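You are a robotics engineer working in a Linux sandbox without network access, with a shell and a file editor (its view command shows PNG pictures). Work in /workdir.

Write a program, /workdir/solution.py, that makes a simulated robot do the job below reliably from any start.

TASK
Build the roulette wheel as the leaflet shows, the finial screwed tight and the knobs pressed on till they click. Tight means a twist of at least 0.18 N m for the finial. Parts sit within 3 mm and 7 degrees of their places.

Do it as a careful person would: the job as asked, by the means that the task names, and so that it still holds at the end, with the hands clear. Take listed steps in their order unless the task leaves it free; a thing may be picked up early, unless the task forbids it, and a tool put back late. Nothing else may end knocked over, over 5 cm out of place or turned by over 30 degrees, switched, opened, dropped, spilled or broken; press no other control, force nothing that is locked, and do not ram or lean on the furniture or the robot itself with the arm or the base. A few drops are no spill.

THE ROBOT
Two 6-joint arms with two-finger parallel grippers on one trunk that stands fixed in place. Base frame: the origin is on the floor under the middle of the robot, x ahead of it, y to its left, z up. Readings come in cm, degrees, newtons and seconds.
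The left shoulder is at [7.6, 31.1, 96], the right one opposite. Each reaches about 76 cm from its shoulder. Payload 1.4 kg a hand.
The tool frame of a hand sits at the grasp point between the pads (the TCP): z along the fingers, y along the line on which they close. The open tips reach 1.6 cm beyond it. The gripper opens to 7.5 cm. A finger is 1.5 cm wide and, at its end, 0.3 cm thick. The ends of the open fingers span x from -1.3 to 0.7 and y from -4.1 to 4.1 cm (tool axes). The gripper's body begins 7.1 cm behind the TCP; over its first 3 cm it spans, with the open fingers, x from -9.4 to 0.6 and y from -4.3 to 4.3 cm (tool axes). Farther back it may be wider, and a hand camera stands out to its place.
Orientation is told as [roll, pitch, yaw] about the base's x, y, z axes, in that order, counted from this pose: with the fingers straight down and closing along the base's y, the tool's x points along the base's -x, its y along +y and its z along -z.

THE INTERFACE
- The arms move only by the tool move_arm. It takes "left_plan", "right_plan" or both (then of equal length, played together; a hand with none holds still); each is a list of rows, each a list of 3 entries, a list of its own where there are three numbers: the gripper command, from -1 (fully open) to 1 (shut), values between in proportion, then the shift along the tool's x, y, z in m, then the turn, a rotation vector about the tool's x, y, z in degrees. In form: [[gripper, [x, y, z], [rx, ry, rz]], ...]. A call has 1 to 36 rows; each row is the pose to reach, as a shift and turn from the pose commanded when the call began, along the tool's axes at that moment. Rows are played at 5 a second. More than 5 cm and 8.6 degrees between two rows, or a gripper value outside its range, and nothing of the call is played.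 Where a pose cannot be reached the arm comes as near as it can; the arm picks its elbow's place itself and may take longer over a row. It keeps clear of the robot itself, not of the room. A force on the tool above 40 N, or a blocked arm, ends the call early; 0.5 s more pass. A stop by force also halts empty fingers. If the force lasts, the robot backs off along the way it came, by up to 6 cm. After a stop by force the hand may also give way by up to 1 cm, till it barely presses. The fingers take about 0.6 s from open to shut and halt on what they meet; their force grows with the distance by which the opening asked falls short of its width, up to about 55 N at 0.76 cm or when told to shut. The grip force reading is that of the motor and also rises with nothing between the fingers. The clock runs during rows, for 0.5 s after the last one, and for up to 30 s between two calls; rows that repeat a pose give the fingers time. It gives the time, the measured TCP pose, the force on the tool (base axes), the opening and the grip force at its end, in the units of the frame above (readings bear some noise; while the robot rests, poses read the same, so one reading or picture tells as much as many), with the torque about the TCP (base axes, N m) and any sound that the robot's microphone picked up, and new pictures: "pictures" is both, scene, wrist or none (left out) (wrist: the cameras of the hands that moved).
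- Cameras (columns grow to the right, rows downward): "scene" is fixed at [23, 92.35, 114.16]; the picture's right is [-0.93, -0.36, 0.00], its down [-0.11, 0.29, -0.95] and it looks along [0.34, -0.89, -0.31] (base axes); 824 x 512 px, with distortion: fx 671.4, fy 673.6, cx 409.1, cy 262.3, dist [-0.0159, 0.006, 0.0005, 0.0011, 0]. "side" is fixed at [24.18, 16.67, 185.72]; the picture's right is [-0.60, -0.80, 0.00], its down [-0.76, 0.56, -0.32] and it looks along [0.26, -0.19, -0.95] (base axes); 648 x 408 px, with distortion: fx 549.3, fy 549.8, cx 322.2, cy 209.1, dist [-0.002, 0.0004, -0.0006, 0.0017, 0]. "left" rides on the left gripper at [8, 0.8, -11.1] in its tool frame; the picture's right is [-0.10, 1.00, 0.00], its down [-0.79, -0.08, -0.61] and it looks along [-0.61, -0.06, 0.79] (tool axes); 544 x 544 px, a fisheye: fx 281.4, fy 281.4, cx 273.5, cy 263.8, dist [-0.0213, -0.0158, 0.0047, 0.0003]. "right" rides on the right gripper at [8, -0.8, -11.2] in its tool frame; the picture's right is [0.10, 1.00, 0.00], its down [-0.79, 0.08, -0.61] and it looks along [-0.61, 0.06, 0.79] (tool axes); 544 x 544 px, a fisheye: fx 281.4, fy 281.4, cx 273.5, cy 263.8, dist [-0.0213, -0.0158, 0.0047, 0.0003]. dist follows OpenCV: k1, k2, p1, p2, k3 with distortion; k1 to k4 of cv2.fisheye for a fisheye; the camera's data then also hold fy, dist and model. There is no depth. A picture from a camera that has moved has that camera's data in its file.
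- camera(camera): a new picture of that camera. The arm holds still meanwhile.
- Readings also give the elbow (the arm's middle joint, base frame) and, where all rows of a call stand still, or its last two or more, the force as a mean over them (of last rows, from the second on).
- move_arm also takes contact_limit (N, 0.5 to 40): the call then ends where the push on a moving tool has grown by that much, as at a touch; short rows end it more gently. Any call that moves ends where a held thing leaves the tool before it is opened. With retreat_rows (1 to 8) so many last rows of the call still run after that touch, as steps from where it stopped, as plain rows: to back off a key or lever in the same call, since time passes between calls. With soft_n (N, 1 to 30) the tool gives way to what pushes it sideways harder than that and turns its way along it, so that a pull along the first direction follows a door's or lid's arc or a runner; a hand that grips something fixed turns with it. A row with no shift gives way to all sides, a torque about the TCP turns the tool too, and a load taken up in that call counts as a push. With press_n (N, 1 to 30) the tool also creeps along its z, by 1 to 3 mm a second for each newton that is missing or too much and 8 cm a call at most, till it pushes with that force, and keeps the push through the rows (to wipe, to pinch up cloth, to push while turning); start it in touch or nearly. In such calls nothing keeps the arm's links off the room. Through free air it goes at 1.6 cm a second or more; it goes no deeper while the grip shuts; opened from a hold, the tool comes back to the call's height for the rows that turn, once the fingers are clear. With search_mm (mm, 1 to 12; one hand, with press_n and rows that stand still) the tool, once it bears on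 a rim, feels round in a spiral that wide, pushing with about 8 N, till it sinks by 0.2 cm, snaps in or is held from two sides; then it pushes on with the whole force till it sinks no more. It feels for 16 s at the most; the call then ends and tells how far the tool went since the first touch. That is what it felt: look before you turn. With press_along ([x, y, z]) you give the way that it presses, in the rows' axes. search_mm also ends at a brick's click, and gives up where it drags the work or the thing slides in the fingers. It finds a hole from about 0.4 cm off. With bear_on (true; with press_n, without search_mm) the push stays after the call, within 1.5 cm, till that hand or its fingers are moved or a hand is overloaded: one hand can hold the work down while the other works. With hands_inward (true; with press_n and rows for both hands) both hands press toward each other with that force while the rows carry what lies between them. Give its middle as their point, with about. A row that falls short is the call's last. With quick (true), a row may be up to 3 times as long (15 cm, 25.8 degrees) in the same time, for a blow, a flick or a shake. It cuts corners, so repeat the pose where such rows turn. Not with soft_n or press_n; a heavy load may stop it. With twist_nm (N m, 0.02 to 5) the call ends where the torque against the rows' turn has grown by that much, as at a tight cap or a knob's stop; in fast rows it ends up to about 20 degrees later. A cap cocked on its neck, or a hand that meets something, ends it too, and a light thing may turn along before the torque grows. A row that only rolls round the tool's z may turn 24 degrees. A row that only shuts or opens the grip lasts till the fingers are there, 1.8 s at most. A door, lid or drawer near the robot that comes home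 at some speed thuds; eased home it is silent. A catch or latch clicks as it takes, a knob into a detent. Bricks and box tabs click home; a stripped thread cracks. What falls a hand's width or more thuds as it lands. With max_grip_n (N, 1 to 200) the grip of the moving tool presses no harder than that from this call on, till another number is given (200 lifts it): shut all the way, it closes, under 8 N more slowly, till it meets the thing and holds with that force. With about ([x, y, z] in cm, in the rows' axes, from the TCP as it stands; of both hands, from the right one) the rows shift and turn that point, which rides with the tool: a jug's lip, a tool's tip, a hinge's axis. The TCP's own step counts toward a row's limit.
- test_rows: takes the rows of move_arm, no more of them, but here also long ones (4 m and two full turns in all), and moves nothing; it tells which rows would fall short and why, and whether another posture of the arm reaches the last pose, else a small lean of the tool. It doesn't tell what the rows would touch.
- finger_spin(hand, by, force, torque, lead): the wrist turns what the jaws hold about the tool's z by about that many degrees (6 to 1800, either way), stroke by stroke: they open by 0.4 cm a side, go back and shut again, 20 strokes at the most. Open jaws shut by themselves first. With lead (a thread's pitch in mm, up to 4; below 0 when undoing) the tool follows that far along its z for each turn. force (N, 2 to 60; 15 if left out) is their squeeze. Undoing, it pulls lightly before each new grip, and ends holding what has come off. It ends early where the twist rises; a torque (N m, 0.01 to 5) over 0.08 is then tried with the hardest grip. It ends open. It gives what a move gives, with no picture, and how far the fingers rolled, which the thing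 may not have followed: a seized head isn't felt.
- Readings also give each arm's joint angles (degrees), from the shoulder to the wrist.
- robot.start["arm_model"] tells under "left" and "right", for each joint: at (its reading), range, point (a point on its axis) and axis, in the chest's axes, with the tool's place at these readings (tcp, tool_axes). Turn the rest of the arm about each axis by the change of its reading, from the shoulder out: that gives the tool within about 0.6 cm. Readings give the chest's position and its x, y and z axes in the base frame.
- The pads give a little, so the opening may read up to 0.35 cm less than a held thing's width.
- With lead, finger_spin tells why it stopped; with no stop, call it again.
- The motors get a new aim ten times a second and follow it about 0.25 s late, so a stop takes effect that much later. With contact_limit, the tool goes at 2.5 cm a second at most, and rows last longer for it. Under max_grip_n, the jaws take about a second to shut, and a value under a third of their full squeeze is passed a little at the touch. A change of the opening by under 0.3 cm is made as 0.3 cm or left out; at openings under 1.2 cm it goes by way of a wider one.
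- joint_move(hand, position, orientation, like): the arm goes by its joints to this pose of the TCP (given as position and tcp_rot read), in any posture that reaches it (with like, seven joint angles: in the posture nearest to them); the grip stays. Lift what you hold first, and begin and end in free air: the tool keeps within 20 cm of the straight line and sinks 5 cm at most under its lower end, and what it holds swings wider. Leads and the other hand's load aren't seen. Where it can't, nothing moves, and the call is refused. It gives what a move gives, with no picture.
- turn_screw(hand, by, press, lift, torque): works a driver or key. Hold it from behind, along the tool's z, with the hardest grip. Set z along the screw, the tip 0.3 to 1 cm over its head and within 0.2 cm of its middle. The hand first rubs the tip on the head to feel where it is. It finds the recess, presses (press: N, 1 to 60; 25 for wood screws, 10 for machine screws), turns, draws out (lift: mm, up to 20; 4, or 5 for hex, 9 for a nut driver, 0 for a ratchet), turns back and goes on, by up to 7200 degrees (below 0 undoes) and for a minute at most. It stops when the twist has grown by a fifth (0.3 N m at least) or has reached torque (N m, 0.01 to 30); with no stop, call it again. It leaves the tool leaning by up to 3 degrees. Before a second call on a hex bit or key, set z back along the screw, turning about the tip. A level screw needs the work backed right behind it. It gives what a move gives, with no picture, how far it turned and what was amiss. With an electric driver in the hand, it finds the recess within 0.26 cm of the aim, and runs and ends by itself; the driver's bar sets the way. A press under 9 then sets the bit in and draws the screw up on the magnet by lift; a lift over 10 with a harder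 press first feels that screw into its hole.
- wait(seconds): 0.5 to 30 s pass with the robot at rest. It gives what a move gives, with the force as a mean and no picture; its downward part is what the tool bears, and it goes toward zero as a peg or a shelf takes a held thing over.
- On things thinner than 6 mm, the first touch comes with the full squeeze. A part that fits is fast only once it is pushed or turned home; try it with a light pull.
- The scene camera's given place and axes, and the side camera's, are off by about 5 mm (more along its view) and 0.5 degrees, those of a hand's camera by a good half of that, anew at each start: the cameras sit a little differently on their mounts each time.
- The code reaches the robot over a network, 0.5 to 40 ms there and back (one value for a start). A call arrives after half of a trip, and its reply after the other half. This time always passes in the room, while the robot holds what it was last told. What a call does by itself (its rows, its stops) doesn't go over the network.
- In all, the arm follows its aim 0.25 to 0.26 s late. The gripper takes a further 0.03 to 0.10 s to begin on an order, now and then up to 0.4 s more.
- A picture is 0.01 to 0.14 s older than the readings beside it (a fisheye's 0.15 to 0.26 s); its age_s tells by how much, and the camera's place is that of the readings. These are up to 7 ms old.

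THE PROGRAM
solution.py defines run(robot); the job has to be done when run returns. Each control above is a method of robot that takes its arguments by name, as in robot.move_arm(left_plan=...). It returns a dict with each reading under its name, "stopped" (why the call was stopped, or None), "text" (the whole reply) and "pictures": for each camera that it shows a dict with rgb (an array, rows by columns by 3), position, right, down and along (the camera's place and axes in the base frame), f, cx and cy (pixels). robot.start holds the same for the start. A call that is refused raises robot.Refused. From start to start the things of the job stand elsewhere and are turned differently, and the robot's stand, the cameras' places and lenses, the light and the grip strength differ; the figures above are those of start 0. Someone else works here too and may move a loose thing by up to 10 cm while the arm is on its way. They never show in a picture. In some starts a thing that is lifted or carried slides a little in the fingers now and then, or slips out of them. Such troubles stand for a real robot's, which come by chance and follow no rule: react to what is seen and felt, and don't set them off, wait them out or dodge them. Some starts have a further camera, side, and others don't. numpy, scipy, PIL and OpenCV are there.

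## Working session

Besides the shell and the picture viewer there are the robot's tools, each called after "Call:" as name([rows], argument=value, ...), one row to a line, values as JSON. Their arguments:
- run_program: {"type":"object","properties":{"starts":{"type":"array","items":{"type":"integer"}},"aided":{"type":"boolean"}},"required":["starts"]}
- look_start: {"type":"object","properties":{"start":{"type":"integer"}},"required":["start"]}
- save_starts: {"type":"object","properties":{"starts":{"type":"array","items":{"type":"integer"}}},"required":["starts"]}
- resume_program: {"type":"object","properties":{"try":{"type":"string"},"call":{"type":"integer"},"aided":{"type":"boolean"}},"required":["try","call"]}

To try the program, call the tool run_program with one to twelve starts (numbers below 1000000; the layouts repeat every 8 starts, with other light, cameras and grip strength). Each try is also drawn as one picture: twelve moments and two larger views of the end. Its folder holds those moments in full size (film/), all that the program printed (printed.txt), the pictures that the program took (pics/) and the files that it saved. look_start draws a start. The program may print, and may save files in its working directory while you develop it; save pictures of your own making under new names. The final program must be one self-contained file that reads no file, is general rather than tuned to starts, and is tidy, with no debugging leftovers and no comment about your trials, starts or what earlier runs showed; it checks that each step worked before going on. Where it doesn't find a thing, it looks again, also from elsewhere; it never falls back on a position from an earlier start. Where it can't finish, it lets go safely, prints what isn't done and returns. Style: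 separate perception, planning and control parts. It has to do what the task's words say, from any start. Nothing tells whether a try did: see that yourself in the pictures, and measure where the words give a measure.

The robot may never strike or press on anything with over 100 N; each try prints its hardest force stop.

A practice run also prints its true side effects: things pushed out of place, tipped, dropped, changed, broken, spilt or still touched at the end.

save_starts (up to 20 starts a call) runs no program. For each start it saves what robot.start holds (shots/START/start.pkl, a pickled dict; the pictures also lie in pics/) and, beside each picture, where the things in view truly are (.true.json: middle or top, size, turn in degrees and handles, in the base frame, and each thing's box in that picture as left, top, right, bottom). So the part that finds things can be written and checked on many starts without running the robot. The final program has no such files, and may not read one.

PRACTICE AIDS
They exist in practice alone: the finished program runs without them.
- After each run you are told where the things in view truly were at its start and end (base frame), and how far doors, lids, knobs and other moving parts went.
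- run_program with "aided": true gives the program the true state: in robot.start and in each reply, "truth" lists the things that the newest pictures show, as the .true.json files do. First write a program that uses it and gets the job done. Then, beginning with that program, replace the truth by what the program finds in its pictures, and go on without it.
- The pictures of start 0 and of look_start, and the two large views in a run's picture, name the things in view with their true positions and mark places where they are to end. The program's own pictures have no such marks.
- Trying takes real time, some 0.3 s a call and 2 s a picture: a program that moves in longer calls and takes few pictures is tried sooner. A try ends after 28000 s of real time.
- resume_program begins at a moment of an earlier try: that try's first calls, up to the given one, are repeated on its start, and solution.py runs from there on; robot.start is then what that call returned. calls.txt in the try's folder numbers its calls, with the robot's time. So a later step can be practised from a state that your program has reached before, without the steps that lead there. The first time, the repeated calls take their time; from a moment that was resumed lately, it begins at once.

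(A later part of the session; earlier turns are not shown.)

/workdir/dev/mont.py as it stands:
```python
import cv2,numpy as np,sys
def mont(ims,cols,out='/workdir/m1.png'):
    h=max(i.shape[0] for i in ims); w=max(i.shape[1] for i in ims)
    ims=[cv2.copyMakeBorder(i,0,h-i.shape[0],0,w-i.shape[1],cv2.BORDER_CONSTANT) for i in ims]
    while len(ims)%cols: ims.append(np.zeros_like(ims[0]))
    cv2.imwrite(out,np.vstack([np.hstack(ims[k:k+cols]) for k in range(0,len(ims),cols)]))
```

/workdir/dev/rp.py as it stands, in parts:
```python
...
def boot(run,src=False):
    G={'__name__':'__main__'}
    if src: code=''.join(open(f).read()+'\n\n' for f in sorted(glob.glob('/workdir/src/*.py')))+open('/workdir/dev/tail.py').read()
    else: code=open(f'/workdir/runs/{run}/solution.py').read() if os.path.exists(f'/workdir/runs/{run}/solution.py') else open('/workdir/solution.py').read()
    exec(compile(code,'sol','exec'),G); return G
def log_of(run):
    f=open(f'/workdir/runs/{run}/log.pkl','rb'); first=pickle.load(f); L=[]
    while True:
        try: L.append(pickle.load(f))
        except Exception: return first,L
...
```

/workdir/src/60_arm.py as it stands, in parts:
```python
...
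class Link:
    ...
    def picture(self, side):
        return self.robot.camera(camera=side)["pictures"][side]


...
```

Call:
run_program(starts=[112,113,114,115,116,117])

```text
start 112: the program ran to its end; ended at 2321 s after 1040 calls; force stops 0; side effects: none; picture: runs/043_start112/film.png
truly, at the start (base frame, cm): roulette bowl middle [59.9, 4.3, 76.8], turned -91.0 degrees; ball bearing middle [49.1, 28.6, 74.5], turned -85.0 degrees; roulette rotor middle [67.3, -22.5, 79.0], turned -92.0 degrees; turret middle [42.5, 28.5, 75.7], turned -119.0 degrees; handle cross middle [65.0, 27.5, 74.7], turned -45.0 degrees; ball deflector middle [48.8, -19.2, 76.0], turned -89.0 degrees; ball deflector middle [48.9, -23.8, 76.0], turned -89.0 degrees; ball deflector middle [48.9, -28.4, 76.0], turned -89.0 degrees; ball deflector middle [49.0, -33.0, 76.0], turned -89.0 degrees; ball deflector middle [53.8, -19.2, 76.0], turned -89.0 degrees; ball deflector middle [53.9, -23.8, 76.0], turned -89.0 degrees; ball deflector middle [53.9, -28.4, 76.0], turned -89.0 degrees; ball deflector middle [54.0, -33.0, 76.0], turned -89.0 degrees; finial middle [46.6, 34.2, 75.7], turned -92.0 degrees; handle knob middle [55.0, 36.3, 74.9], turned -78.0 degrees; handle knob middle [56.8, 44.2, 74.9], turned -95.0 degrees
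truly, at the end (base frame, cm): roulette bowl middle [51.0, 6.0, 76.8], turned 9.0 degrees; ball bearing middle [51.0, 6.0, 75.5], turned 135.0 degrees; roulette rotor middle [51.0, 6.0, 81.0], turned -104.0 degrees; turret middle [51.1, 6.0, 82.1], turned 171.0 degrees; handle cross middle [51.1, 6.1, 84.5], turned -118.0 degrees; ball deflector middle [62.0, 7.7, 78.0], turned -82.0 degrees; ball deflector middle [60.0, -0.6, 78.0], turned -36.0 degrees; ball deflector middle [42.0, 12.6, 78.0], turned 144.0 degrees; ball deflector middle [40.0, 4.3, 78.0], turned 99.0 degrees; ball deflector middle [52.7, -5.0, 78.0], turned 8.0 degrees; ball deflector middle [57.6, 15.0, 78.0], turned -126.0 degrees; ball deflector middle [49.3, 17.1, 78.0], turned -171.0 degrees; ball deflector middle [44.4, -3.0, 78.0], turned 54.0 degrees; finial middle [51.0, 6.0, 86.7], turned 171.0 degrees; handle knob middle [55.1, 3.9, 85.3], turned 65.0 degrees; handle knob middle [53.2, 10.1, 85.3], turned 132.0 degrees
Stopped, as a place is out of reach. Not done: knob.

start 113: the program ran to its end; ended at 1452 s after 652 calls; force stops 0; side effects: none; picture: runs/043_start113/film.png
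truly, at the start (base frame, cm): roulette bowl middle [47.4, 4.2, 76.8], turned -45.0 degrees; ball bearing middle [17.7, 12.0, 74.5], turned -66.0 degrees; roulette rotor middle [71.6, -11.0, 79.0], turned -41.0 degrees; turret middle [27.6, 14.7, 75.7], turned -43.0 degrees; handle cross middle [33.5, 22.9, 74.7], turned -23.0 degrees; ball deflector middle [53.6, -22.8, 76.0], turned -48.0 degrees; ball deflector middle [56.7, -26.2, 76.0], turned -48.0 degrees; ball deflector middle [59.8, -29.6, 76.0], turned -48.0 degrees; ball deflector middle [62.8, -33.0, 76.0], turned -48.0 degrees; ball deflector middle [57.3, -19.4, 76.0], turned -48.0 degrees; ball deflector middle [60.4, -22.9, 76.0], turned -48.0 degrees; ball deflector middle [63.5, -26.3, 76.0], turned -48.0 degrees; ball deflector middle [66.6, -29.7, 76.0], turned -48.0 degrees; finial middle [23.7, 7.0, 75.7], turned -18.0 degrees; handle knob middle [17.4, 20.2, 74.9], turned -43.0 degrees; handle knob middle [20.9, 18.1, 74.9], turned -16.0 degrees
truly, at the end (base frame, cm): roulette bowl middle [43.5, -5.0, 76.8], turned 10.0 degrees; ball bearing middle [11.4, 16.1, 74.5], turned -49.0 degrees; roulette rotor middle [71.6, -11.0, 79.0], turned -41.0 degrees; turret middle [27.6, 14.7, 75.7], turned -43.0 degrees; handle cross middle [33.5, 22.9, 74.7], turned -23.0 degrees; ball deflector middle [45.5, -15.9, 78.0], turned 10.0 degrees; ball deflector middle [54.5, -3.1, 78.0], turned 100.0 degrees; ball deflector middle [32.6, -6.9, 78.0], turned 100.0 degrees; ball deflector middle [49.9, 4.2, 78.0], turned 55.0 degrees; ball deflector middle [52.7, -11.4, 78.0], turned 145.0 degrees; ball deflector middle [37.1, -14.2, 78.0], turned 55.0 degrees; ball deflector middle [34.4, 1.4,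 78.0], turned 145.0 degrees; ball deflector middle [41.6, 6.0, 78.0], turned 10.0 degrees; finial middle [23.7, 7.0, 75.7], turned -18.0 degrees; handle knob middle [17.4, 20.2, 74.9], turned -43.0 degrees; handle knob middle [20.9, 18.1, 74.9], turned -16.0 degrees
Stopped, as the bearing is not to be found. Not done: bearing, rotor, turret, cross, finial, knob, knob, knob, knob, tightening the finial.

start 114: the program ran to its end; ended at 2009 s after 877 calls; force stops 0; side effects: none; picture: runs/043_start114/film.png
truly, at the start (base frame, cm): roulette bowl middle [34.1, -30.6, 76.8], turned -91.0 degrees; ball bearing middle [17.6, -7.4, 74.5], turned -86.0 degrees; roulette rotor middle [42.3, -59.8, 79.0], turned -89.0 degrees; turret middle [28.1, -7.8, 75.7], turned -94.0 degrees; handle cross middle [43.6, -6.9, 74.7], turned -18.0 degrees; ball deflector middle [22.8, -51.2, 76.0], turned -100.0 degrees; ball deflector middle [22.0, -55.7, 76.0], turned -100.0 degrees; ball deflector middle [21.2, -60.3, 76.0], turned -100.0 degrees; ball deflector middle [20.4, -64.8, 76.0], turned -100.0 degrees; ball deflector middle [27.7, -52.1, 76.0], turned -100.0 degrees; ball deflector middle [26.9, -56.6, 76.0], turned -100.0 degrees; ball deflector middle [26.1, -61.1, 76.0], turned -100.0 degrees; ball deflector middle [25.3, -65.7, 76.0], turned -100.0 degrees; finial middle [18.2, 0.9, 75.7], turned -86.0 degrees; handle knob middle [26.8, -12.2, 74.9], turned -75.0 degrees; handle knob middle [40.9, 8.2, 74.9], turned -94.0 degrees
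truly, at the end (base frame, cm): roulette bowl middle [34.4, -30.6, 76.8], turned -91.0 degrees; ball bearing middle [34.5, -30.6, 75.5], turned -33.0 degrees; roulette rotor middle [34.5, -30.6, 81.0], turned 117.0 degrees; turret middle [34.5, -30.6, 82.1], turned 30.0 degrees; handle cross middle [34.5, -30.7, 84.5], turned 119.0 degrees; ball deflector middle [42.1, -38.7, 78.0], turned -46.0 degrees; ball deflector middle [26.7, -22.6, 78.0], turned -46.0 degrees; ball deflector middle [45.5, -30.8, 78.0], turned -91.0 degrees; ball deflector middle [23.2, -30.4, 78.0], turned -91.0 degrees; ball deflector middle [34.7, -19.4, 78.0], turned -1.0 degrees; ball deflector middle [34.2, -41.8, 78.0], turned -1.0 degrees; ball deflector middle [42.4, -22.9, 78.0], turned 44.0 degrees; ball deflector middle [26.4, -38.4, 78.0], turned 44.0 degrees; finial middle [34.5, -30.6, 86.7], turned 65.0 degrees; handle knob middle [36.7, -34.7, 85.3], turned -123.0 degrees; handle knob middle [32.3, -26.6, 85.3], turned -134.0 degrees
The wheel is built.

start 115: the program ran to its end; ended at 950 s after 448 calls; force stops 0; side effects: none; picture: runs/043_start115/film.png
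truly, at the start (base frame, cm): roulette bowl middle [33.0, -30.8, 76.8], turned -89.0 degrees; ball bearing middle [22.3, -5.6, 74.5], turned -118.0 degrees; roulette rotor middle [42.9, -61.1, 79.0], turned -94.0 degrees; turret middle [29.3, -6.4, 75.7], turned -73.0 degrees; handle cross middle [42.5, -4.9, 74.7], turned -10.0 degrees; ball deflector middle [20.3, -52.5, 76.0], turned -84.0 degrees; ball deflector middle [20.8, -57.1, 76.0], turned -84.0 degrees; ball deflector middle [21.2, -61.7, 76.0], turned -84.0 degrees; ball deflector middle [21.7, -66.3, 76.0], turned -84.0 degrees; ball deflector middle [25.3, -52.0, 76.0], turned -84.0 degrees; ball deflector middle [25.7, -56.6, 76.0], turned -84.0 degrees; ball deflector middle [26.2, -61.2, 76.0], turned -84.0 degrees; ball deflector middle [26.6, -65.8, 76.0], turned -84.0 degrees; finial middle [21.7, 2.2, 75.7], turned -79.0 degrees; handle knob middle [33.5, -3.7, 74.9], turned -86.0 degrees; handle knob middle [40.5, 9.4, 74.9], turned -102.0 degrees
truly, at the end (base frame, cm): roulette bowl middle [32.6, -32.5, 76.8], turned -130.0 degrees; ball bearing middle [22.3, -5.6, 74.5], turned -118.0 degrees; roulette rotor middle [42.9, -61.1, 79.0], turned -94.0 degrees; turret middle [29.3, -6.4, 75.7], turned -73.0 degrees; handle cross middle [42.5, -4.9, 74.7], turned -10.0 degrees; ball deflector middle [43.7, -31.5, 78.0], turned 5.0 degrees; ball deflector middle [21.5, -33.5, 78.0], turned 5.0 degrees; ball deflector middle [41.2, -39.6, 78.0], turned -130.0 degrees; ball deflector middle [32.0, -59.2, 74.6], turned 46.0 degrees; ball deflector middle [39.7, -23.9, 78.0], turned -39.0 degrees; ball deflector middle [25.4, -41.0, 78.0], turned -39.0 degrees; ball deflector middle [33.6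, -43.6, 78.0], turned -85.0 degrees; ball deflector middle [31.5, -21.4, 78.0], turned -85.0 degrees; finial middle [21.7, 2.2, 75.7], turned -79.0 degrees; handle knob middle [33.5, -3.7, 74.9], turned -86.0 degrees; handle knob middle [40.5, 9.4, 74.9], turned -102.0 degrees
Stopped, as the deflector is not to be found. Not done: deflector, bearing, rotor, turret, cross, finial, knob, knob, knob, knob, tightening the finial.

start 116: the program ran to its end; ended at 2063 s after 880 calls; force stops 0; side effects: none; picture: runs/043_start116/film.png
truly, at the start (base frame, cm): roulette bowl middle [45.7, 2.4, 76.8], turned -46.0 degrees; ball bearing middle [22.5, 9.0, 74.5], turned -54.0 degrees; roulette rotor middle [72.7, -15.3, 79.0], turned -39.0 degrees; turret middle [26.4, 15.0, 75.7], turned -63.0 degrees; handle cross middle [33.6, 23.0, 74.7], turned 0.0 degrees; ball deflector middle [50.3, -26.1, 76.0], turned -41.0 degrees; ball deflector middle [53.8, -29.1, 76.0], turned -41.0 degrees; ball deflector middle [57.3, -32.1, 76.0], turned -41.0 degrees; ball deflector middle [60.7, -35.1, 76.0], turned -41.0 degrees; ball deflector middle [53.6, -22.3, 76.0], turned -41.0 degrees; ball deflector middle [57.0, -25.3, 76.0], turned -41.0 degrees; ball deflector middle [60.5, -28.3, 76.0], turned -41.0 degrees; ball deflector middle [64.0, -31.3, 76.0], turned -41.0 degrees; finial middle [18.4, 5.9, 75.7], turned -54.0 degrees; handle knob middle [18.1, 15.0, 74.9], turned -52.0 degrees; handle knob middle [24.1, 35.5, 74.9], turned -17.0 degrees
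truly, at the end (base frame, cm): roulette bowl middle [42.1, -3.6, 76.8], turned 9.0 degrees; ball bearing middle [42.1, -3.6, 75.5], turned 120.0 degrees; roulette rotor middle [42.1, -3.6, 81.0], turned -68.0 degrees; turret middle [42.2, -3.6, 82.1], turned -151.0 degrees; handle cross middle [42.1, -3.5, 84.5], turned -55.0 degrees; ball deflector middle [51.2, -10.2, 78.0], turned 144.0 degrees; ball deflector middle [44.0, -14.6, 78.0], turned 9.0 degrees; ball deflector middle [33.1, 2.9, 78.0], turned 145.0 degrees; ball deflector middle [48.7, 5.4, 78.0], turned 54.0 degrees; ball deflector middle [35.6, -12.7, 78.0], turned 54.0 degrees; ball deflector middle [53.1, -1.8, 78.0], turned 99.0 degrees; ball deflector middle [31.2, -5.4, 78.0], turned 99.0 degrees; ball deflector middle [40.3, 7.4, 78.0], turned 9.0 degrees; finial middle [42.1, -3.6, 86.7], turned -38.0 degrees; handle knob middle [18.1, 15.0, 74.9], turned -52.0 degrees; handle knob middle [38.4, -6.2, 85.3], turned -136.0 degrees
Stopped, as the bowl is not to be found. Not done: knob.

start 117: the program ran to its end; ended at 1801 s after 777 calls; force stops 0; side effects: none; picture: runs/043_start117/film.png
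truly, at the start (base frame, cm): roulette bowl middle [32.8, -30.3, 76.8], turned -91.0 degrees; ball bearing middle [24.6, -5.4, 74.5], turned -119.0 degrees; roulette rotor middle [43.0, -58.8, 79.0], turned -90.0 degrees; turret middle [29.2, -11.8, 75.7], turned -83.0 degrees; handle cross middle [45.7, -6.5, 74.7], turned -51.0 degrees; ball deflector middle [24.5, -50.3, 76.0], turned -104.0 degrees; ball deflector middle [23.3, -54.7, 76.0], turned -104.0 degrees; ball deflector middle [22.2, -59.2, 76.0], turned -104.0 degrees; ball deflector middle [21.0, -63.6, 76.0], turned -104.0 degrees; ball deflector middle [29.3, -51.5, 76.0], turned -104.0 degrees; ball deflector middle [28.2, -56.0, 76.0], turned -104.0 degrees; ball deflector middle [27.0, -60.4, 76.0], turned -104.0 degrees; ball deflector middle [25.9, -64.9, 76.0], turned -104.0 degrees; finial middle [19.9, -11.7, 75.7], turned -106.0 degrees; handle knob middle [30.9, -2.9, 74.9], turned -66.0 degrees; handle knob middle [17.0, -5.1, 74.9], turned -126.0 degrees
truly, at the end (base frame, cm): roulette bowl middle [32.4, -31.8, 76.8], turned -146.0 degrees; ball bearing middle [32.3, -31.8, 75.5], turned 56.0 degrees; roulette rotor middle [32.3, -31.8, 81.0], turned 103.0 degrees; turret middle [32.3, -31.7, 82.1], turned 33.0 degrees; handle cross middle [32.3, -31.8, 84.5], turned 109.0 degrees; ball deflector middle [23.1, -38.0, 78.0], turned -56.0 degrees; ball deflector middle [43.3, -33.9, 78.0], turned -12.0 degrees; ball deflector middle [34.5, -20.8, 78.0], turned -101.0 degrees; ball deflector middle [38.6, -41.0, 78.0], turned 35.0 degrees; ball deflector middle [26.1, -22.6, 78.0], turned 34.0 degrees; ball deflector middle [41.6, -25.5, 78.0], turned -56.0 degrees; ball deflector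 middle [30.2, -42.7, 78.0], turned -101.0 degrees; ball deflector middle [21.4, -29.6, 78.0], turned -11.0 degrees; finial middle [32.3, -31.8, 86.7], turned -8.0 degrees; handle knob middle [27.9, -33.3, 85.3], turned -140.0 degrees; handle knob middle [36.6, -30.4, 85.3], turned -135.0 degrees
The wheel is built.
```

```bash
cd /workdir; for s in 112 113 114 115 116 117; do echo == $s; grep -E "TROUBLE|NOT SEATED|STOPPED|SHORT|REFUSED|no shot|END|Traceback" runs/043_start$s/notes.txt | cut -c1-230; done
```

```text
== 112
[635 969s] TROUBLE a place is out of reach aim_for:1931 <paced:1963 <follow:1960 <travel:2016 <surround:2305
[784 1208s] TROUBLE a place is out of reach aim_for:1931 <paced:1963 <follow:1960 <travel:2016 <surround:2305
[804 1235s] TROUBLE a place is out of reach aim_for:1931 <paced:1963 <follow:1960 <travel:2016 <go:2021
[877 1384s] TROUBLE a knob does not click on click_on:2268 <seat:2225 <put:2195 <fetch:2517 <advance:2502
[896 1421s] TROUBLE a knob does not click on click_on:2268 <seat:2225 <put:2195 <finish_carry:2528 <advance:2496
[914 1462s] TROUBLE a knob does not click on click_on:2268 <seat:2225 <put:2195 <finish_carry:2528 <advance:2496
[927 1480s] TROUBLE a place is out of reach aim_for:1931 <paced:1963 <follow:1960 <travel:2016 <surround:2305
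[1014 1607s] TROUBLE a place is out of reach aim_for:1931 <paced:1963 <follow:1960 <travel:2016 <surround:2305
[1036 1635s] TROUBLE a place is out of reach aim_for:1931 <paced:1963 <settle:1974 <rise:2031 <spin:2418
[1037 1636s] TROUBLE a place is out of reach aim_for:1931 <paced:1963 <settle:1974 <rise:2031 <back_off:2572
[1038 1636s] TROUBLE a place is out of reach aim_for:1931 <paced:1963 <settle:1974 <rise:2031 <back_off:2572
[1040 1638s] END
== 113
[112 188s] TROUBLE a place is out of reach aim_for:1931 <paced:1963 <settle:1974 <seat:2221 <put:2195
[345 491s] TROUBLE the bearing is not to be found look:2121 <approach:2138 <take:2161 <fetch:2516 <advance:2502
[379 527s] TROUBLE the bearing is not to be found fetch:2507 <advance:2502 <build:2484
[413 570s] TROUBLE the bearing is not to be found fetch:2507 <advance:2502 <build:2484
[447 610s] TROUBLE the bearing is not to be found fetch:2507 <advance:2502 <build:2484
[481 650s] TROUBLE the bearing is not to be found fetch:2507 <advance:2502 <build:2484
[515 690s] TROUBLE the bearing is not to be found fetch:2507 <advance:2502 <build:2484
[549 731s] TROUBLE the bearing is not to be found fetch:2507 <advance:2502 <build:2484
[583 769s] TROUBLE the bearing is not to be found fetch:2507 <advance:2502 <build:2484
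[617 808s] TROUBLE the bearing is not to be found fetch:2507 <advance:2502 <build:2484
[651 847s] TROUBLE the bearing is not to be found fetch:2507 <advance:2502 <build:2484
[652 850s] END
== 114
[256 342s] TROUBLE the bearing is not to be found fetch:2507 <advance:2502 <build:2484
[366 514s] TROUBLE the bearing does not go into its seat enter:2251 <seat:2223 <put:2195 <fetch:2517 <advance:2502
[383 564s] TROUBLE the bearing does not go into its seat enter:2251 <seat:2223 <put:2195 <finish_carry:2528 <advance:2496
[399 615s] TROUBLE the bearing does not go into its seat enter:2251 <seat:2223 <put:2195 <finish_carry:2528 <advance:2496
[401 618s] TROUBLE a place cannot be got at route:1423 <travel:2015 <go:2021 <set_down:2200 <put:2193
[403 620s] TROUBLE a place cannot be got at route:1423 <travel:2015 <go:2021 <set_down:2200 <put:2193
[405 623s] TROUBLE a place cannot be got at route:1423 <travel:2015 <go:2021 <set_down:2200 <put:2193
[407 626s] TROUBLE a place cannot be got at route:1423 <travel:2015 <go:2021 <set_down:2200 <put:2193
[409 628s] TROUBLE a place cannot be got at route:1423 <travel:2015 <go:2021 <set_down:2200 <put:2193
[532 795s] TROUBLE the finial is not to be found look:2121 <approach:2148 <take:2161 <fetch:2516 <advance:2502
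[877 1408s] END
== 115
[61 111s] SHORT right hand out of reach, approached as far as the arm can: row 4 (row 4: the arm would meet the robot's body; short by 0.4 cm and 1.0 degrees)
[61 111s] no shot the right arm was stopped: out of reach
[81 148s] STOPPED move_arm stopped in row 8 (right hand): the held thing left the tool; the commanded pose is now the measured one
[81 148s] TROUBLE the deflector slipped out of the fingers play:1954 <follow:1960 <travel:2016 <go:2021 <seat:2219
[118 187s] TROUBLE the deflector is not to be found approach:2145 <take:2161 <fetch:2516 <advance:2502 <build:2484
[276 367s] TROUBLE the deflector is not to be found fetch:2507 <advance:2502 <build:2484
[325 435s] TROUBLE the deflector is not to be found approach:2145 <take:2161 <fetch:2516 <advance:2502 <build:2484
[330 439s] TROUBLE the deflector is not to be found approach:2145 <take:2161 <fetch:2516 <advance:2502 <build:2484
[332 440s] TROUBLE the deflector is not to be found fetch:2507 <advance:2502 <build:2484
[369 487s] TROUBLE the deflector is not to be found approach:2145 <take:2161 <fetch:2516 <advance:2502 <build:2484
[374 491s] TROUBLE the deflector is not to be found approach:2145 <take:2161 <fetch:2516 <advance:2502 <build:2484
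[376 492s] TROUBLE the deflector is not to be found fetch:2507 <advance:2502 <build:2484
[410 530s] TROUBLE the deflector is not to be found fetch:2507 <advance:2502 <build:2484
[447 584s] TROUBLE the deflector is not to be found approach:2145 <take:2161 <fetch:2516 <advance:2502 <build:2484
[448 585s] END
== 116
[62 117s] no shot there is no free way for the arm
[718 1186s] TROUBLE the bowl is not to be found find_cross:2436 <present_pin:2557 <advance:2501 <build:2484
[732 1208s] TROUBLE the bowl is not to be found find_cross:2436 <present_pin:2557 <advance:2501 <build:2484
[746 1229s] TROUBLE the bowl is not to be found find_cross:2436 <present_pin:2557 <advance:2501 <build:2484
[781 1283s] TROUBLE the bowl is not to be found find_cross:2436 <present_pin:2557 <advance:2501 <build:2484
[795 1304s] TROUBLE the bowl is not to be found find_cross:2436 <present_pin:2557 <advance:2501 <build:2484
[809 1323s] TROUBLE the bowl is not to be found find_cross:2436 <present_pin:2557 <advance:2501 <build:2484
[823 1343s] TROUBLE the bowl is not to be found find_cross:2436 <present_pin:2557 <advance:2501 <build:2484
[837 1362s] TROUBLE the bowl is not to be found find_cross:2436 <present_pin:2557 <advance:2501 <build:2484
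[851 1381s] TROUBLE the bowl is not to be found find_cross:2436 <present_pin:2557 <advance:2501 <build:2484
[865 1399s] TROUBLE the bowl is not to be found find_cross:2436 <present_pin:2557 <advance:2501 <build:2484
[879 1418s] TROUBLE the bowl is not to be found find_cross:2436 <present_pin:2557 <advance:2501 <build:2484
[880 1419s] END
== 117
[598 1002s] TROUBLE a knob does not click on click_on:2268 <seat:2225 <put:2195 <fetch:2517 <advance:2502
[682 1205s] TROUBLE the knob does not go into its seat enter:2251 <seat:2223 <put:2195 <fetch:2517 <advance:2502
[696 1277s] TROUBLE the knob does not go into its seat enter:2251 <seat:2223 <put:2195 <finish_carry:2528 <advance:2496
[701 1286s] TROUBLE the cross is not to be found look:2121 <seat:2220 <put:2195 <finish_carry:2528 <advance:2496
[703 1289s] no shot a place cannot be got at
[703 1289s] no shot a place cannot be got at
[703 1289s] no shot a place cannot be got at
[703 1289s] no shot a place cannot be got at
[703 1289s] no shot a place cannot be got at
[703 1289s] no shot a place cannot be got at
[703 1289s] no shot a place cannot be got at
[703 1289s] no shot a place cannot be got at
[703 1289s] TROUBLE the bowl is nowhere to be seen seek_bowl:2100 <recover:2579 <build:2483
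[722 1315s] TROUBLE the bowl is not to be found find_cross:2436 <present_pin:2557 <advance:2501 <build:2484
[736 1335s] TROUBLE the bowl is not to be found find_cross:2436 <present_pin:2557 <advance:2501 <build:2484
[777 1397s] END
```

View /workdir/runs/043_start114/film.png

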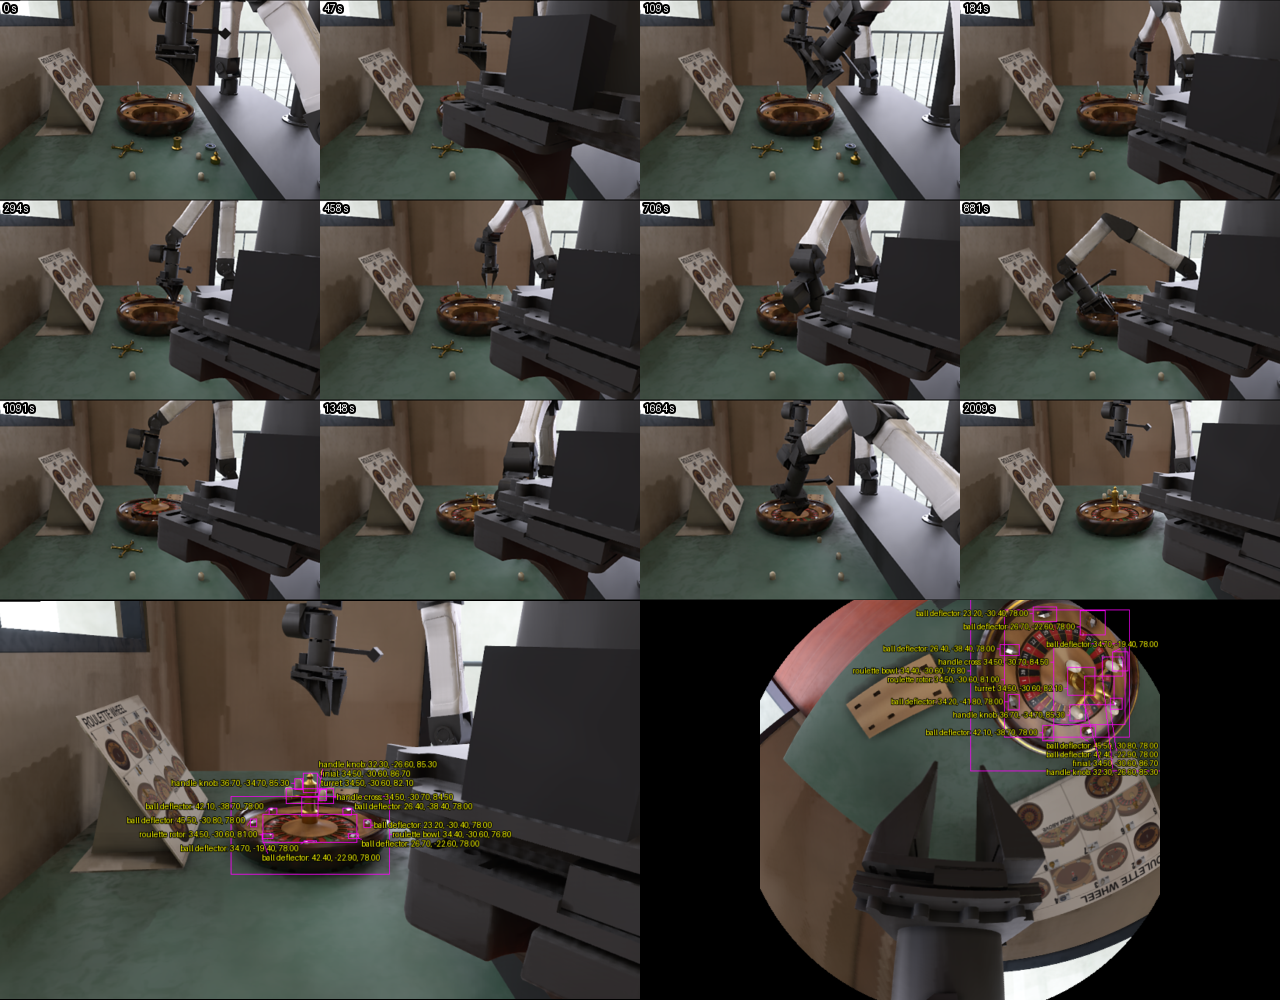

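```bash
cd /workdir; for s in 112 113 114 115 116 117; do echo == $s; grep -E "stock|learn|\] bowl" runs/043_start$s/notes.txt | cut -c1-330 | head -6; done; ls runs/043_start113 | grep -v ck_; ls runs/043_start113/film; ls runs/043_start113/pics | wc -l
```

```text
== 112
[33 58s] learn 4 21.86 [1.6 0.9 4.6 0.1] [59.77  3.55 74.78] -1.48 1
[33 71s] stock [('rot', 66.3, -23.3), ('tra', 50.6, -26.6), ('cro', 65.0, 26.6), ('scr', 83.9, 13.4), ('tur', 42.7, 27.7), ('fin', 46.8, 33.5), ('bea', 49.2, 27.8), ('kno', 48.0, 37.7), ('kno', 69.9, 38.3), ('kno', 57.0, 43.4), ('kno', 55.1, 35.5)]
[71 122s] learn 16 145.45 [4.5 2.9 3.1 5.6 1.6 5.  2.2 2.2 2.2 4.8 3.8 1.6 3.6 1.9 1.4 1.6] [59.7   3.03 74.51] -2.07 1
[71 131s] stock [('rot', 66.5, -23.6), ('tra', 50.8, -27.1), ('cro', 65.3, 26.2), ('scr', 84.6, 15.7), ('tur', 43.0, 27.6), ('fin', 47.1, 33.2), ('bea', 49.5, 27.5), ('kno', 48.3, 37.5), ('kno', 70.5, 38.0), ('kno', 55.5, 35.1), ('kno', 57.4, 42.9)]
[169 248s] bowl [-0.1   0.48  0.1   0.12  0.15  0.94]
[254 355s] bowl [ 0.57  0.52 -0.02  0.4   0.1  -1.25]
== 113
[33 59s] learn 7 38.67 [1.6 2.1 1.9 1.7 2.2 1.3 4. ] [46.49  4.5  74.44] -44.50 1
[33 63s] stock [('rot', 70.4, -10.3), ('tra', 59.3, -25.7), ('cro', 32.6, 23.1), ('scr', 65.4, 28.6), ('tur', 26.8, 15.1), ('fin', 22.9, 7.2), ('bea', 16.8, 12.4), ('kno', 31.2, 35.3), ('kno', 16.3, 21.0), ('kno', 25.2, 30.7), ('kno', 20.0, 18.6)]
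[71 128s] learn 16 146.21 [2.6 3.4 1.9 2.4 4.3 2.7 3.  1.8 2.9 5.1 4.7 3.  1.3 2.  2.8 3.1] [46.75  4.42 74.37] -44.52 1
[71 133s] stock [('rot', 70.6, -10.5), ('tra', 59.6, -25.7), ('cro', 32.9, 23.0), ('scr', 69.8, 24.7), ('tur', 27.1, 14.8), ('fin', 23.2, 7.0), ('bea', 17.1, 12.1), ('kno', 20.3, 18.2), ('kno', 16.8, 20.3), ('kno', 31.5, 35.2), ('kno', 25.5, 30.6)]
[280 412s] bowl [ 0.81  0.63 -0.17  0.09  0.53 -2.2 ]
[379 523s] bowl [ 0.47 -0.38 -0.65  0.34 -1.94  0.65]
== 114
[33 59s] learn 7 40.90 [0.6 0.7 3.9 2.  2.3 1.4 4.2] [ 34.01 -31.29  74.98] -2.59 1
[33 63s] stock [('rot', 41.4, -60.5), ('tra', 23.3, -59.0), ('cro', 44.0, -7.9), ('scr', 66.9, -40.8), ('tur', 28.5, -8.5), ('fin', 18.9, 0.6), ('bea', 18.1, -7.8), ('kno', 27.2, -12.9), ('kno', 24.7, 8.6), ('kno', 41.8, 7.3), ('kno', 23.1, -1.9)]
[71 118s] learn 18 151.26 [3.7 1.4 3.8 1.9 1.9 2.3 5.7 3.2 1.7 3.6 3.6 2.6 2.4 3.5 4.1 1.1 2.2 2.1] [ 34.17 -31.46  74.22] -2.78 1
[71 125s] stock [('rot', 41.4, -60.7), ('tra', 23.4, -59.0), ('cro', 44.2, -8.1), ('scr', 64.3, -56.1), ('scr', 67.5, -28.7), ('tur', 28.9, -8.5), ('fin', 19.2, 0.5), ('kno', 42.0, 7.2), ('kno', 25.0, 8.6), ('kno', 23.5, -1.8), ('kno', 27.4, -13.0)]
[290 378s] bowl [-0.01 -0.26 -0.03  0.05 -0.05  0.4 ]
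[290 381s] stock [('rot', 41.4, -60.7), ('cro', 44.4, -8.1), ('scr', 67.7, -40.6), ('tur', 28.9, -8.6), ('fin', 19.1, 0.6), ('bea', 18.3, -7.9), ('kno', 27.4, -12.9), ('kno', 25.1, 8.2), ('kno', 42.0, 7.2), ('kno', 23.5, -2.0)]
== 115
[33 59s] learn 6 21.01 [0.4 0.4 1.7 2.6 1.8 2.3] [ 33.85 -30.48  75.03] 1.56 1
[33 70s] stock [('rot', 44.0, -60.4), ('tra', 24.8, -58.9), ('cro', 43.0, -4.6), ('scr', 69.1, -36.4), ('tur', 29.9, -6.3), ('fin', 22.2, 2.3), ('bea', 23.0, -5.6), ('kno', 47.6, 5.9), ('kno', 40.8, 9.7), ('kno', 34.0, -3.5), ('kno', 27.1, 1.3)]
[70 123s] learn 17 105.85 [4.5 2.5 1.6 2.6 1.6 3.8 1.5 0.7 2.  2.3 2.1 2.4 1.3 2.  3.6 3.5 1.7] [ 33.97 -30.62  74.72] 1.07 1
[70 134s] stock [('rot', 43.8, -60.6), ('tra', 24.6, -58.9), ('cro', 43.4, -4.8), ('scr', 67.2, -34.4), ('tur', 30.3, -6.3), ('fin', 22.6, 2.2), ('bea', 23.3, -5.6), ('kno', 48.1, 5.7), ('kno', 41.3, 9.6), ('kno', 27.5, 1.2), ('kno', 34.4, -3.7)]
[115 180s] bowl [ 0.    0.06 -0.17 -0.04 -0.12 -0.1 ]
[115 182s] stock [('rot', 43.8, -60.5), ('tra', 24.7, -58.8), ('cro', 43.4, -4.8), ('scr', 65.6, -24.3), ('tur', 30.3, -6.3), ('fin', 22.6, 2.3), ('bea', 23.3, -5.6), ('kno', 48.0, 5.8), ('kno', 41.3, 9.7), ('kno', 27.6, 1.3), ('kno', 34.4, -3.6)]
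== 116
[33 57s] learn 8 50.53 [2.2 2.3 2.9 3.2 2.4 1.3 1.6 3.3] [45.32  3.07 74.58] 44.52 1
[33 69s] stock [('rot', 72.3, -14.1), ('tra', 57.3, -27.7), ('cro', 33.0, 23.3), ('scr', 67.5, 27.2), ('tur', 25.9, 15.4), ('fin', 18.0, 6.1), ('bea', 22.2, 9.3), ('kno', 20.4, 31.8), ('kno', 26.0, 32.6), ('kno', 23.3, 35.6), ('kno', 17.6, 15.2)]
[68 126s] learn 19 144.33 [5.  5.  2.1 2.3 2.6 1.7 1.8 3.7 1.4 3.1 2.  5.1 4.9 2.9 0.9 1.5 0.9 1.8 1.9] [45.48  3.02 74.54] 44.37 1
[68 136s] stock [('rot', 72.4, -14.2), ('tra', 57.4, -27.8), ('cro', 33.2, 23.2), ('scr', 71.6, 22.5), ('tur', 26.1, 15.2), ('fin', 18.2, 6.0), ('bea', 22.4, 9.2), ('kno', 17.8, 15.0), ('kno', 20.7, 31.6), ('kno', 26.2, 32.6), ('kno', 23.5, 35.6)]
[255 378s] bowl [ 0.54  0.39  0.11  0.17  0.38 -0.78]
[723 1195s] bowl [-0.21 -0.15  0.17 -0.02  0.12  0.6 ]
== 117
[33 57s] learn 6 18.01 [0.7 0.6 2.  2.1 0.8 2.2] [ 32.52 -30.05  74.82] 0.17 1
[33 68s] stock [('rot', 43.0, -58.1), ('tra', 25.4, -57.5), ('cro', 45.0, -6.1), ('scr', 66.2, -34.9), ('tur', 28.6, -11.7), ('fin', 19.3, -11.7), ('bea', 23.9, -5.4), ('kno', 43.8, 7.3), ('kno', 30.2, -2.7), ('kno', 24.2, 1.3)]
[71 129s] learn 18 125.59 [5.2 3.4 2.  2.7 1.3 3.8 4.6 2.3 1.5 2.5 2.3 1.8 2.8 1.1 2.2 2.7 1.1 1.9] [ 32.6  -30.09  74.64] -0.02 1
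[71 139s] stock [('rot', 43.0, -58.2), ('tra', 25.4, -57.5), ('cro', 45.2, -6.2), ('scr', 64.9, -50.0), ('scr', 67.5, -22.7), ('tur', 28.8, -11.9), ('fin', 19.4, -11.9), ('bea', 24.2, -5.5), ('kno', 16.6, -5.4), ('kno', 44.0, 7.2), ('kno', 24.4, 1.2), ('kno', 30.4, -2.9)]
[242 359s] bowl [-0.05  1.    0.03  0.24  0.18  1.71]
[727 1322s] bowl [-0.03  0.25  0.43  0.33  0.32  0.12]
calls.txt
film
film.png
log.pkl
notes.txt
pics
printed.txt
quiet.txt
solution.py
00_0s.png
01_40s.png
02_104s.png
03_148s.png
04_211s.png
05_330s.png
06_470s.png
07_736s.png
08_861s.png
09_1013s.png
10_1248s.png
11_1452s.png
374
```

View /workdir/runs/043_start113/film.png

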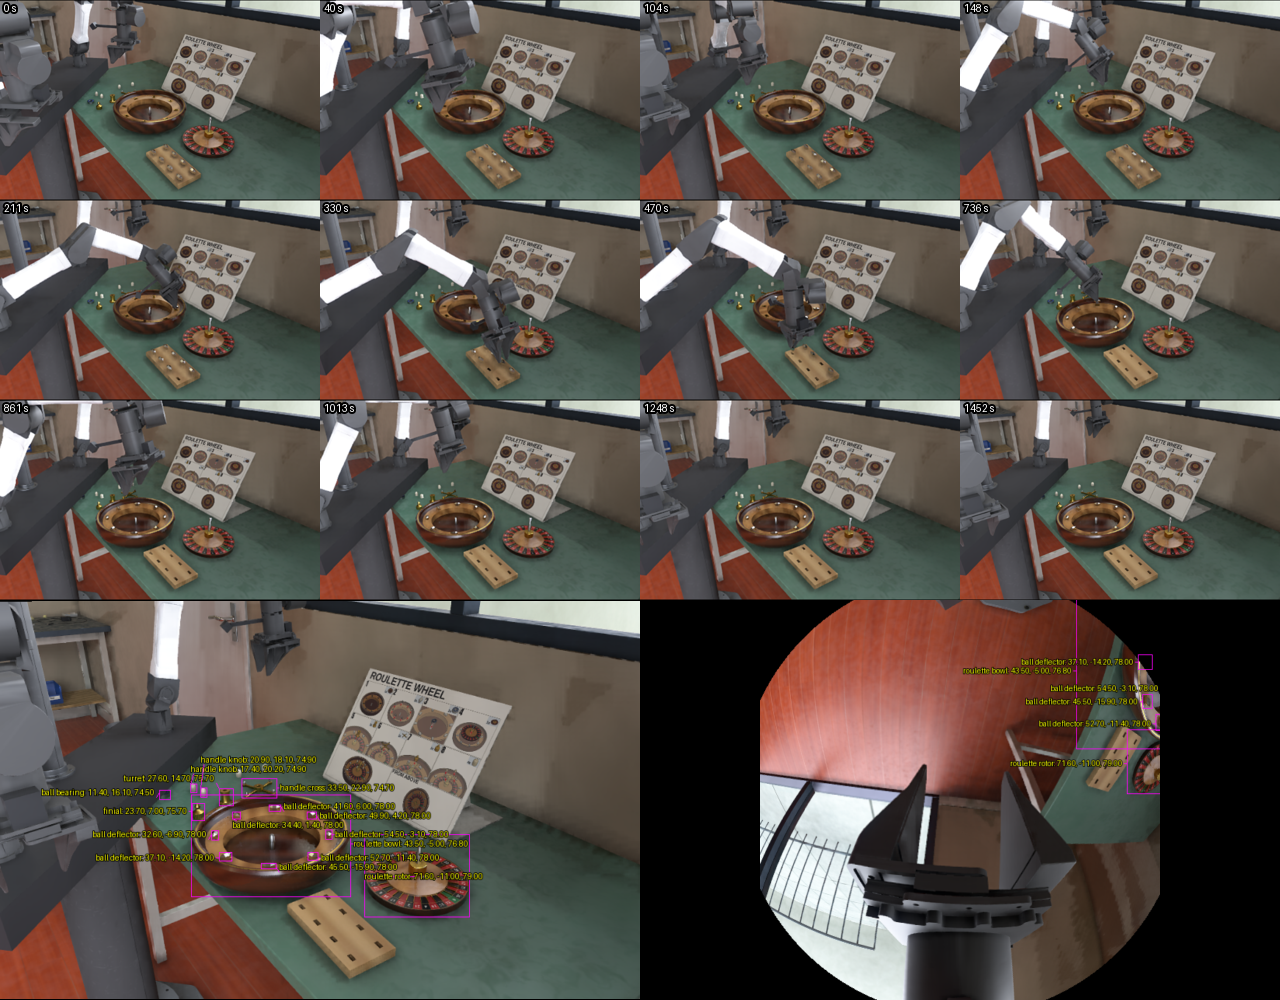

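```bash
cd /workdir; sed -n '/^\[29[0-9] /,/^\[43[0-9] /p' runs/043_start114/notes.txt | grep -vE "spot|large" | cut -c1-140 | awk 'NR<34 || NR>56'; echo ...; sed -n '/^\[51[0-9] /,/^\[57[0-9] /p' runs/043_start114/notes.txt | grep -vE "spot|large" | cut -c1-240 | head -24
```

```text
[290 378s] bowl [-0.01 -0.26 -0.03  0.05 -0.05  0.4 ]
[290 381s] stock [('rot', 41.4, -60.7), ('cro', 44.4, -8.1), ('scr', 67.7, -40.6), ('tur', 28.9, -8.6), ('fin', 19.1, 0.6), ('bea', 18.3, -7
[290 383s] PLAN bearing right 4.7 lean -25 yaws 16 -3 [18.33 -7.85] [ 34.25 -31.51  75.22]
[293 388s] see bearing 0.96 1.00 [0.03 0.17 0.31 0.02 0.01 0.  ]
[295 389s] see bearing 0.88 1.00 [ 0.08 -0.   -0.    0.01  0.01  0.  ]
[302 398s] see bearing 0.69 1.00 [-0.12  0.06 -0.03  0.07  0.01 -0.05]
[303 399s] closed bearing 2.83 [ 0.18 -0.1   0.36]
[307 402s] see bearing 0.92 1.00 [-0.44 -0.44 -0.06  0.03  0.01  0.  ]
[310 404s] see bearing 0.77 1.00 [0.02 0.05 0.05 0.06 0.01 0.01]
[317 413s] see bearing 0.56 0.98 [-0.04  0.   -0.01 -0.   -0.01 -0.  ]
[318 413s] closed bearing 2.83 [ 0.44 -0.09  0.41]
[323 422s] see bearing 0.91 1.00 [-0.08 -0.16  0.04  0.36  0.41 -0.01]
[326 425s] see bearing 0.92 1.00 [ 0.05 -0.18  0.06 -0.02 -0.2   0.07]
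[329 428s] see bearing 0.93 1.00 [-0.02  0.   -0.03 -0.01  0.01  0.01]
[331 430s] see bearing 0.84 1.00 [ 0.08  0.01 -0.02 -0.01  0.02  0.  ]
[338 438s] see bearing 0.57 0.98 [-0.07  0.03 -0.02  0.01 -0.   -0.  ]
[339 438s] closed bearing 2.83 [ 0.39 -0.18  0.38]
[342 442s] held 0.92 0.92 [ 0.09  0.01  0.16  0.05 -0.72  0.03]
[342 442s] slid 0.93 0.92 [ -0.04   0.01   0.11   0.03 -10.14   0.02]
[350 459s] held 0.92 0.92 [ 0.04  0.   -0.03 -0.1   1.04 -0.07]
[350 460s] see bowl 0.84 0.65 [ 0.12 -0.13  0.06  0.01  0.24 -0.59]
[357 472s] held 0.93 0.92 [ 0.04 -0.   -0.02 -0.15  1.09 -0.1 ]
[357 472s] see bowl 0.85 0.66 [-0.1   0.07  0.11  0.04  0.27 -0.01]
[359 475s] enter bearing 2.88 [ 0.17 -0.06] 5
[360 478s] enter bearing 1.89 [ 0.06 -0.  ] 5
[361 480s] enter bearing 1.69 [ 0.02 -0.01] 5
[362 487s] enter bearing 1.56 [ 0.01 -0.  ] 4
[363 494s] enter bearing 1.45 [-0.03  0.02] 3
[364 501s] enter bearing 1.32 [0.03 0.02] 2
[365 507s] enter bearing 1.28 [-0.   -0.06] 1
[366 514s] enter bearing 1.22 [0.12 0.04] 0
[366 514s] TROUBLE the bearing does not go into its seat enter:2251 <seat:2223 <put:2195 <fetch:2517 <advance:2502
[371 520s] held 0.92 0.92 [ 0.04 -0.   -0.02 -0.04  0.74 -0.03]
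[399 615s] enter bearing 1.34 [0.08 0.03] 0
[399 615s] TROUBLE the bearing does not go into its seat enter:2251 <seat:2223 <put:2195 <finish_carry:2528 <advance:2496
[401 618s] TROUBLE a place cannot be got at route:1423 <travel:2015 <go:2021 <set_down:2200 <put:2193
[403 620s] TROUBLE a place cannot be got at route:1423 <travel:2015 <go:2021 <set_down:2200 <put:2193
[405 623s] TROUBLE a place cannot be got at route:1423 <travel:2015 <go:2021 <set_down:2200 <put:2193
[407 626s] TROUBLE a place cannot be got at route:1423 <travel:2015 <go:2021 <set_down:2200 <put:2193
[409 628s] TROUBLE a place cannot be got at route:1423 <travel:2015 <go:2021 <set_down:2200 <put:2193
[414 635s] held 0.94 0.91 [ 0.04 -0.   -0.02 -0.14  0.77 -0.1 ]
[417 640s] set down bearing [-0.15  0.09  0.54]
[420 642s] PLAN bearing right 0.0 lean 10 yaws 56 -3 [27.85  2.09] [ 34.44 -31.64  75.41]
[423 645s] see bearing 0.93 1.00 [ 0.05 -0.01 -0.11  0.23  0.1  -0.  ]
[425 646s] see bearing 0.92 1.00 [ 0.01  0.05 -0.    0.33  0.14  0.04]
[428 649s] see bearing 0.93 1.00 [ 0.    0.02 -0.    0.08  0.19  0.17]
[429 650s] closed bearing 3.07 [-0.03 -0.04 -0.11]
[431 652s] held 0.93 0.86 [ 0.08 -0.    0.04 -1.13 -0.11  0.19]
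...
[511 761s] held 0.94 0.59 [ 0.13 -0.01 -0.07  0.06  0.4   0.32]
[511 761s] see rotor 0.87 0.73 [-0.02  0.01  0.03 -0.28 -0.38 -0.  ]
[513 764s] held 0.92 0.58 [ 0.13  0.   -0.05 -0.49  0.56  0.11]
[513 764s] see rotor 0.93 0.63 [ 0.03 -0.05 -0.01 -0.15 -0.17 -0.06]
[518 774s] enter cross 1.82 [ 0.05 -0.06] 5
[519 778s] entered cross 0.18 [-0.03 -0.07] 5
[523 782s] see rotor 0.87 0.73 [-0.01  0.04 -0.03  0.1   0.29 -0.03]
[523 782s] confirm cross 0.91 0.73 [-0.1  -0.03  0.11  0.65  0.66  0.04]
[523 783s] PLAN finial right 4.5 lean -5 yaws 7 -3 [19.14  0.58] [ 34.52 -31.61  85.98]
[526 788s] see finial 0.94 1.00 [-0.07  0.23  0.58  0.01  0.05 -0.  ]
[529 792s] see finial 0.76 1.00 [ 0.15 -0.18  0.1   0.29  0.27 -0.1 ]
[532 795s] see finial 0.00 0.00 [-0.16 -0.03 -0.1   0.    0.    0.  ]
[532 795s] TROUBLE the finial is not to be found look:2121 <approach:2148 <take:2161 <fetch:2516 <advance:2502
[566 832s] bowl [-0.36 -0.18 -0.16 -0.79  1.09  0.13]
[566 834s] stock [('tra', 23.0, -58.7), ('scr', 69.5, -42.0), ('fin', 19.0, 0.7), ('kno', 42.0, 7.2), ('kno', 25.0, 8.5), ('kno', 23.3, -1.8), ('kno', 27.3, -12.8)]
[566 835s] PLAN finial right 4.7 lean -5 yaws -8 -4 [19.01  0.69] [ 34.17 -31.79  85.92]
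[569 841s] see finial 0.96 1.00 [ 0.16  0.08  0.57 -0.06 -0.07 -0.  ]
[572 845s] see finial 0.71 1.00 [ 0.15 -0.15  0.11  0.15  0.27 -0.04]
```

```bash
cd /workdir; cat dev/lib.py | head -40; ls runs/043_start114/pics | head -5;  ls runs/043_start114/pics | tail -3; head -3 runs/043_start114/calls.txt | cut -c1-200
```

```text
"""loads src modules into one namespace for dev scripts"""
import glob,os,pickle,sys,time
for _f in sorted(glob.glob('/workdir/src/*.py')): exec(compile(open(_f).read(),_f,'exec'),globals())
np.set_printoptions(precision=2,suppress=True,linewidth=200)
from mont import mont
def crop(view,P,r,size=400,matches=(),gamma=0.7):
    u=view.project(np.array(P,float)); h=2*r*281/length(view.eye-P); s=size/h
    M=np.array([[s,0,size/2-s*u[0]],[0,s,size/2-s*u[1]]])
    im=cv2.warpAffine((255*(view.rgb[:,:,::-1]/255.)**gamma).astype(np.uint8),M,(size,size),flags=cv2.INTER_CUBIC)
    for m in matches:
        if m.outline is None: continue
        px=view.project(carry(m.pose,m.outline.rows[:,:3])) @M[:,:2].T+M[:,2]
        for p,w in zip(px,m.weights): cv2.circle(im,tuple(np.round(p*8).astype(int)),12,(0,0,255) if w>.4 else (255,0,0),-1,cv2.LINE_AA,3)
        cv2.putText(im,'%.2f'%m.score,(2,14),0,.5,(255,255,255))
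    return im
BASES={'left':np.array([6,30,96.]),'right':np.array([6,-30,96.])}
def read_pose_(rep,side): return frame(rep[side+'_position'],Rotation.from_euler('xyz',rep[side+'_tcp_rot'],degrees=True).as_matrix()@HAND_DOWN)
def cam_pose_(pic):
    u,_,vt=np.linalg.svd(np.array([pic['right'],pic['down'],pic['along']],float).T); return frame(pic['position'],u@vt)
def logpics(run,tag=None): return [e for e in pickle.load(open(f'/workdir/runs/{run}/log.pkl','rb')) if e['kind']=='pic' and (tag is None or e['tag']==tag)]
import traceback
def note(*a,quiet=False): print(*a)
def load_ck(run,name,robot=None):
    class U(pickle.Unpickler):
        def persistent_load(s,k): return robot if k=='robot' else globals()[k]
    return U(open(f'/workdir/runs/{run}/ck_{name}.pkl','rb')).load()
def load_log(run):
    f=open(f'/workdir/runs/{run}/log.pkl','rb'); first=pickle.load(f)
    if not isinstance(first,dict): return first
    L=[]
    while True:
        try: L.append(pickle.load(f))
        except Exception: return first,L
class ReplayEnd(Exception): pass
class Replay:
    class Refused(Exception): pass
    def __init__(s,run,at=0):
        s.start,s.log=load_log(run); s.i=at
    def __getattr__(s,name):
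        if name.startswith('_'): raise AttributeError(name)
000_left.json
000_left.png
000_right.json
000_right.png
000_scene.json
929_right.png
943_right.json
943_right.png
1 4.0 s move_arm
2 6.3 s move_arm
3 7.5 s move_arm
```

```bash
cd /workdir; cat > dev/pv.py <<'E'
"""pv.py run call1 call2 ... : montage of the camera pictures taken at these calls -> m1.png"""
import sys; sys.path.insert(0,'/workdir/dev')
from rp import log_of
import numpy as np, cv2
run=sys.argv[1]; first,L=log_of(run); base=0; zoom=False; ims=[]
for a in sys.argv[2:]:
    if a.startswith('b'): base=int(a[1:]); continue
    if a=='z': zoom=True; continue
    if a=='f': zoom=False; continue
    i=int(a)-base-1
    while L[i][0]!='camera': i-=1
    p=list(L[i][2]['pictures'].values())[0]; im=(255*(p['rgb'][:,:,::-1]/255.)**.7).astype(np.uint8)
    im=cv2.resize(im[140:340,170:370],(420,420),interpolation=cv2.INTER_CUBIC) if zoom else cv2.resize(im[:400,20:524],(420,333))
    im=np.pad(im,((0,420-len(im)),(0,0),(0,0)))
    cv2.putText(im,str(i+1+base),(4,18),0,.6,(255,255,255),2); ims.append(im)
n=min(3,len(ims)); ims+= [0*ims[0]]*(-len(ims)%n)
cv2.imwrite('/workdir/m1.png',np.vstack([np.hstack(ims[k:k+n]) for k in range(0,len(ims),n)]))
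E
python dev/pv.py 043_start114 z 329 338 342 357 529 532
```

```text
(no output)
```

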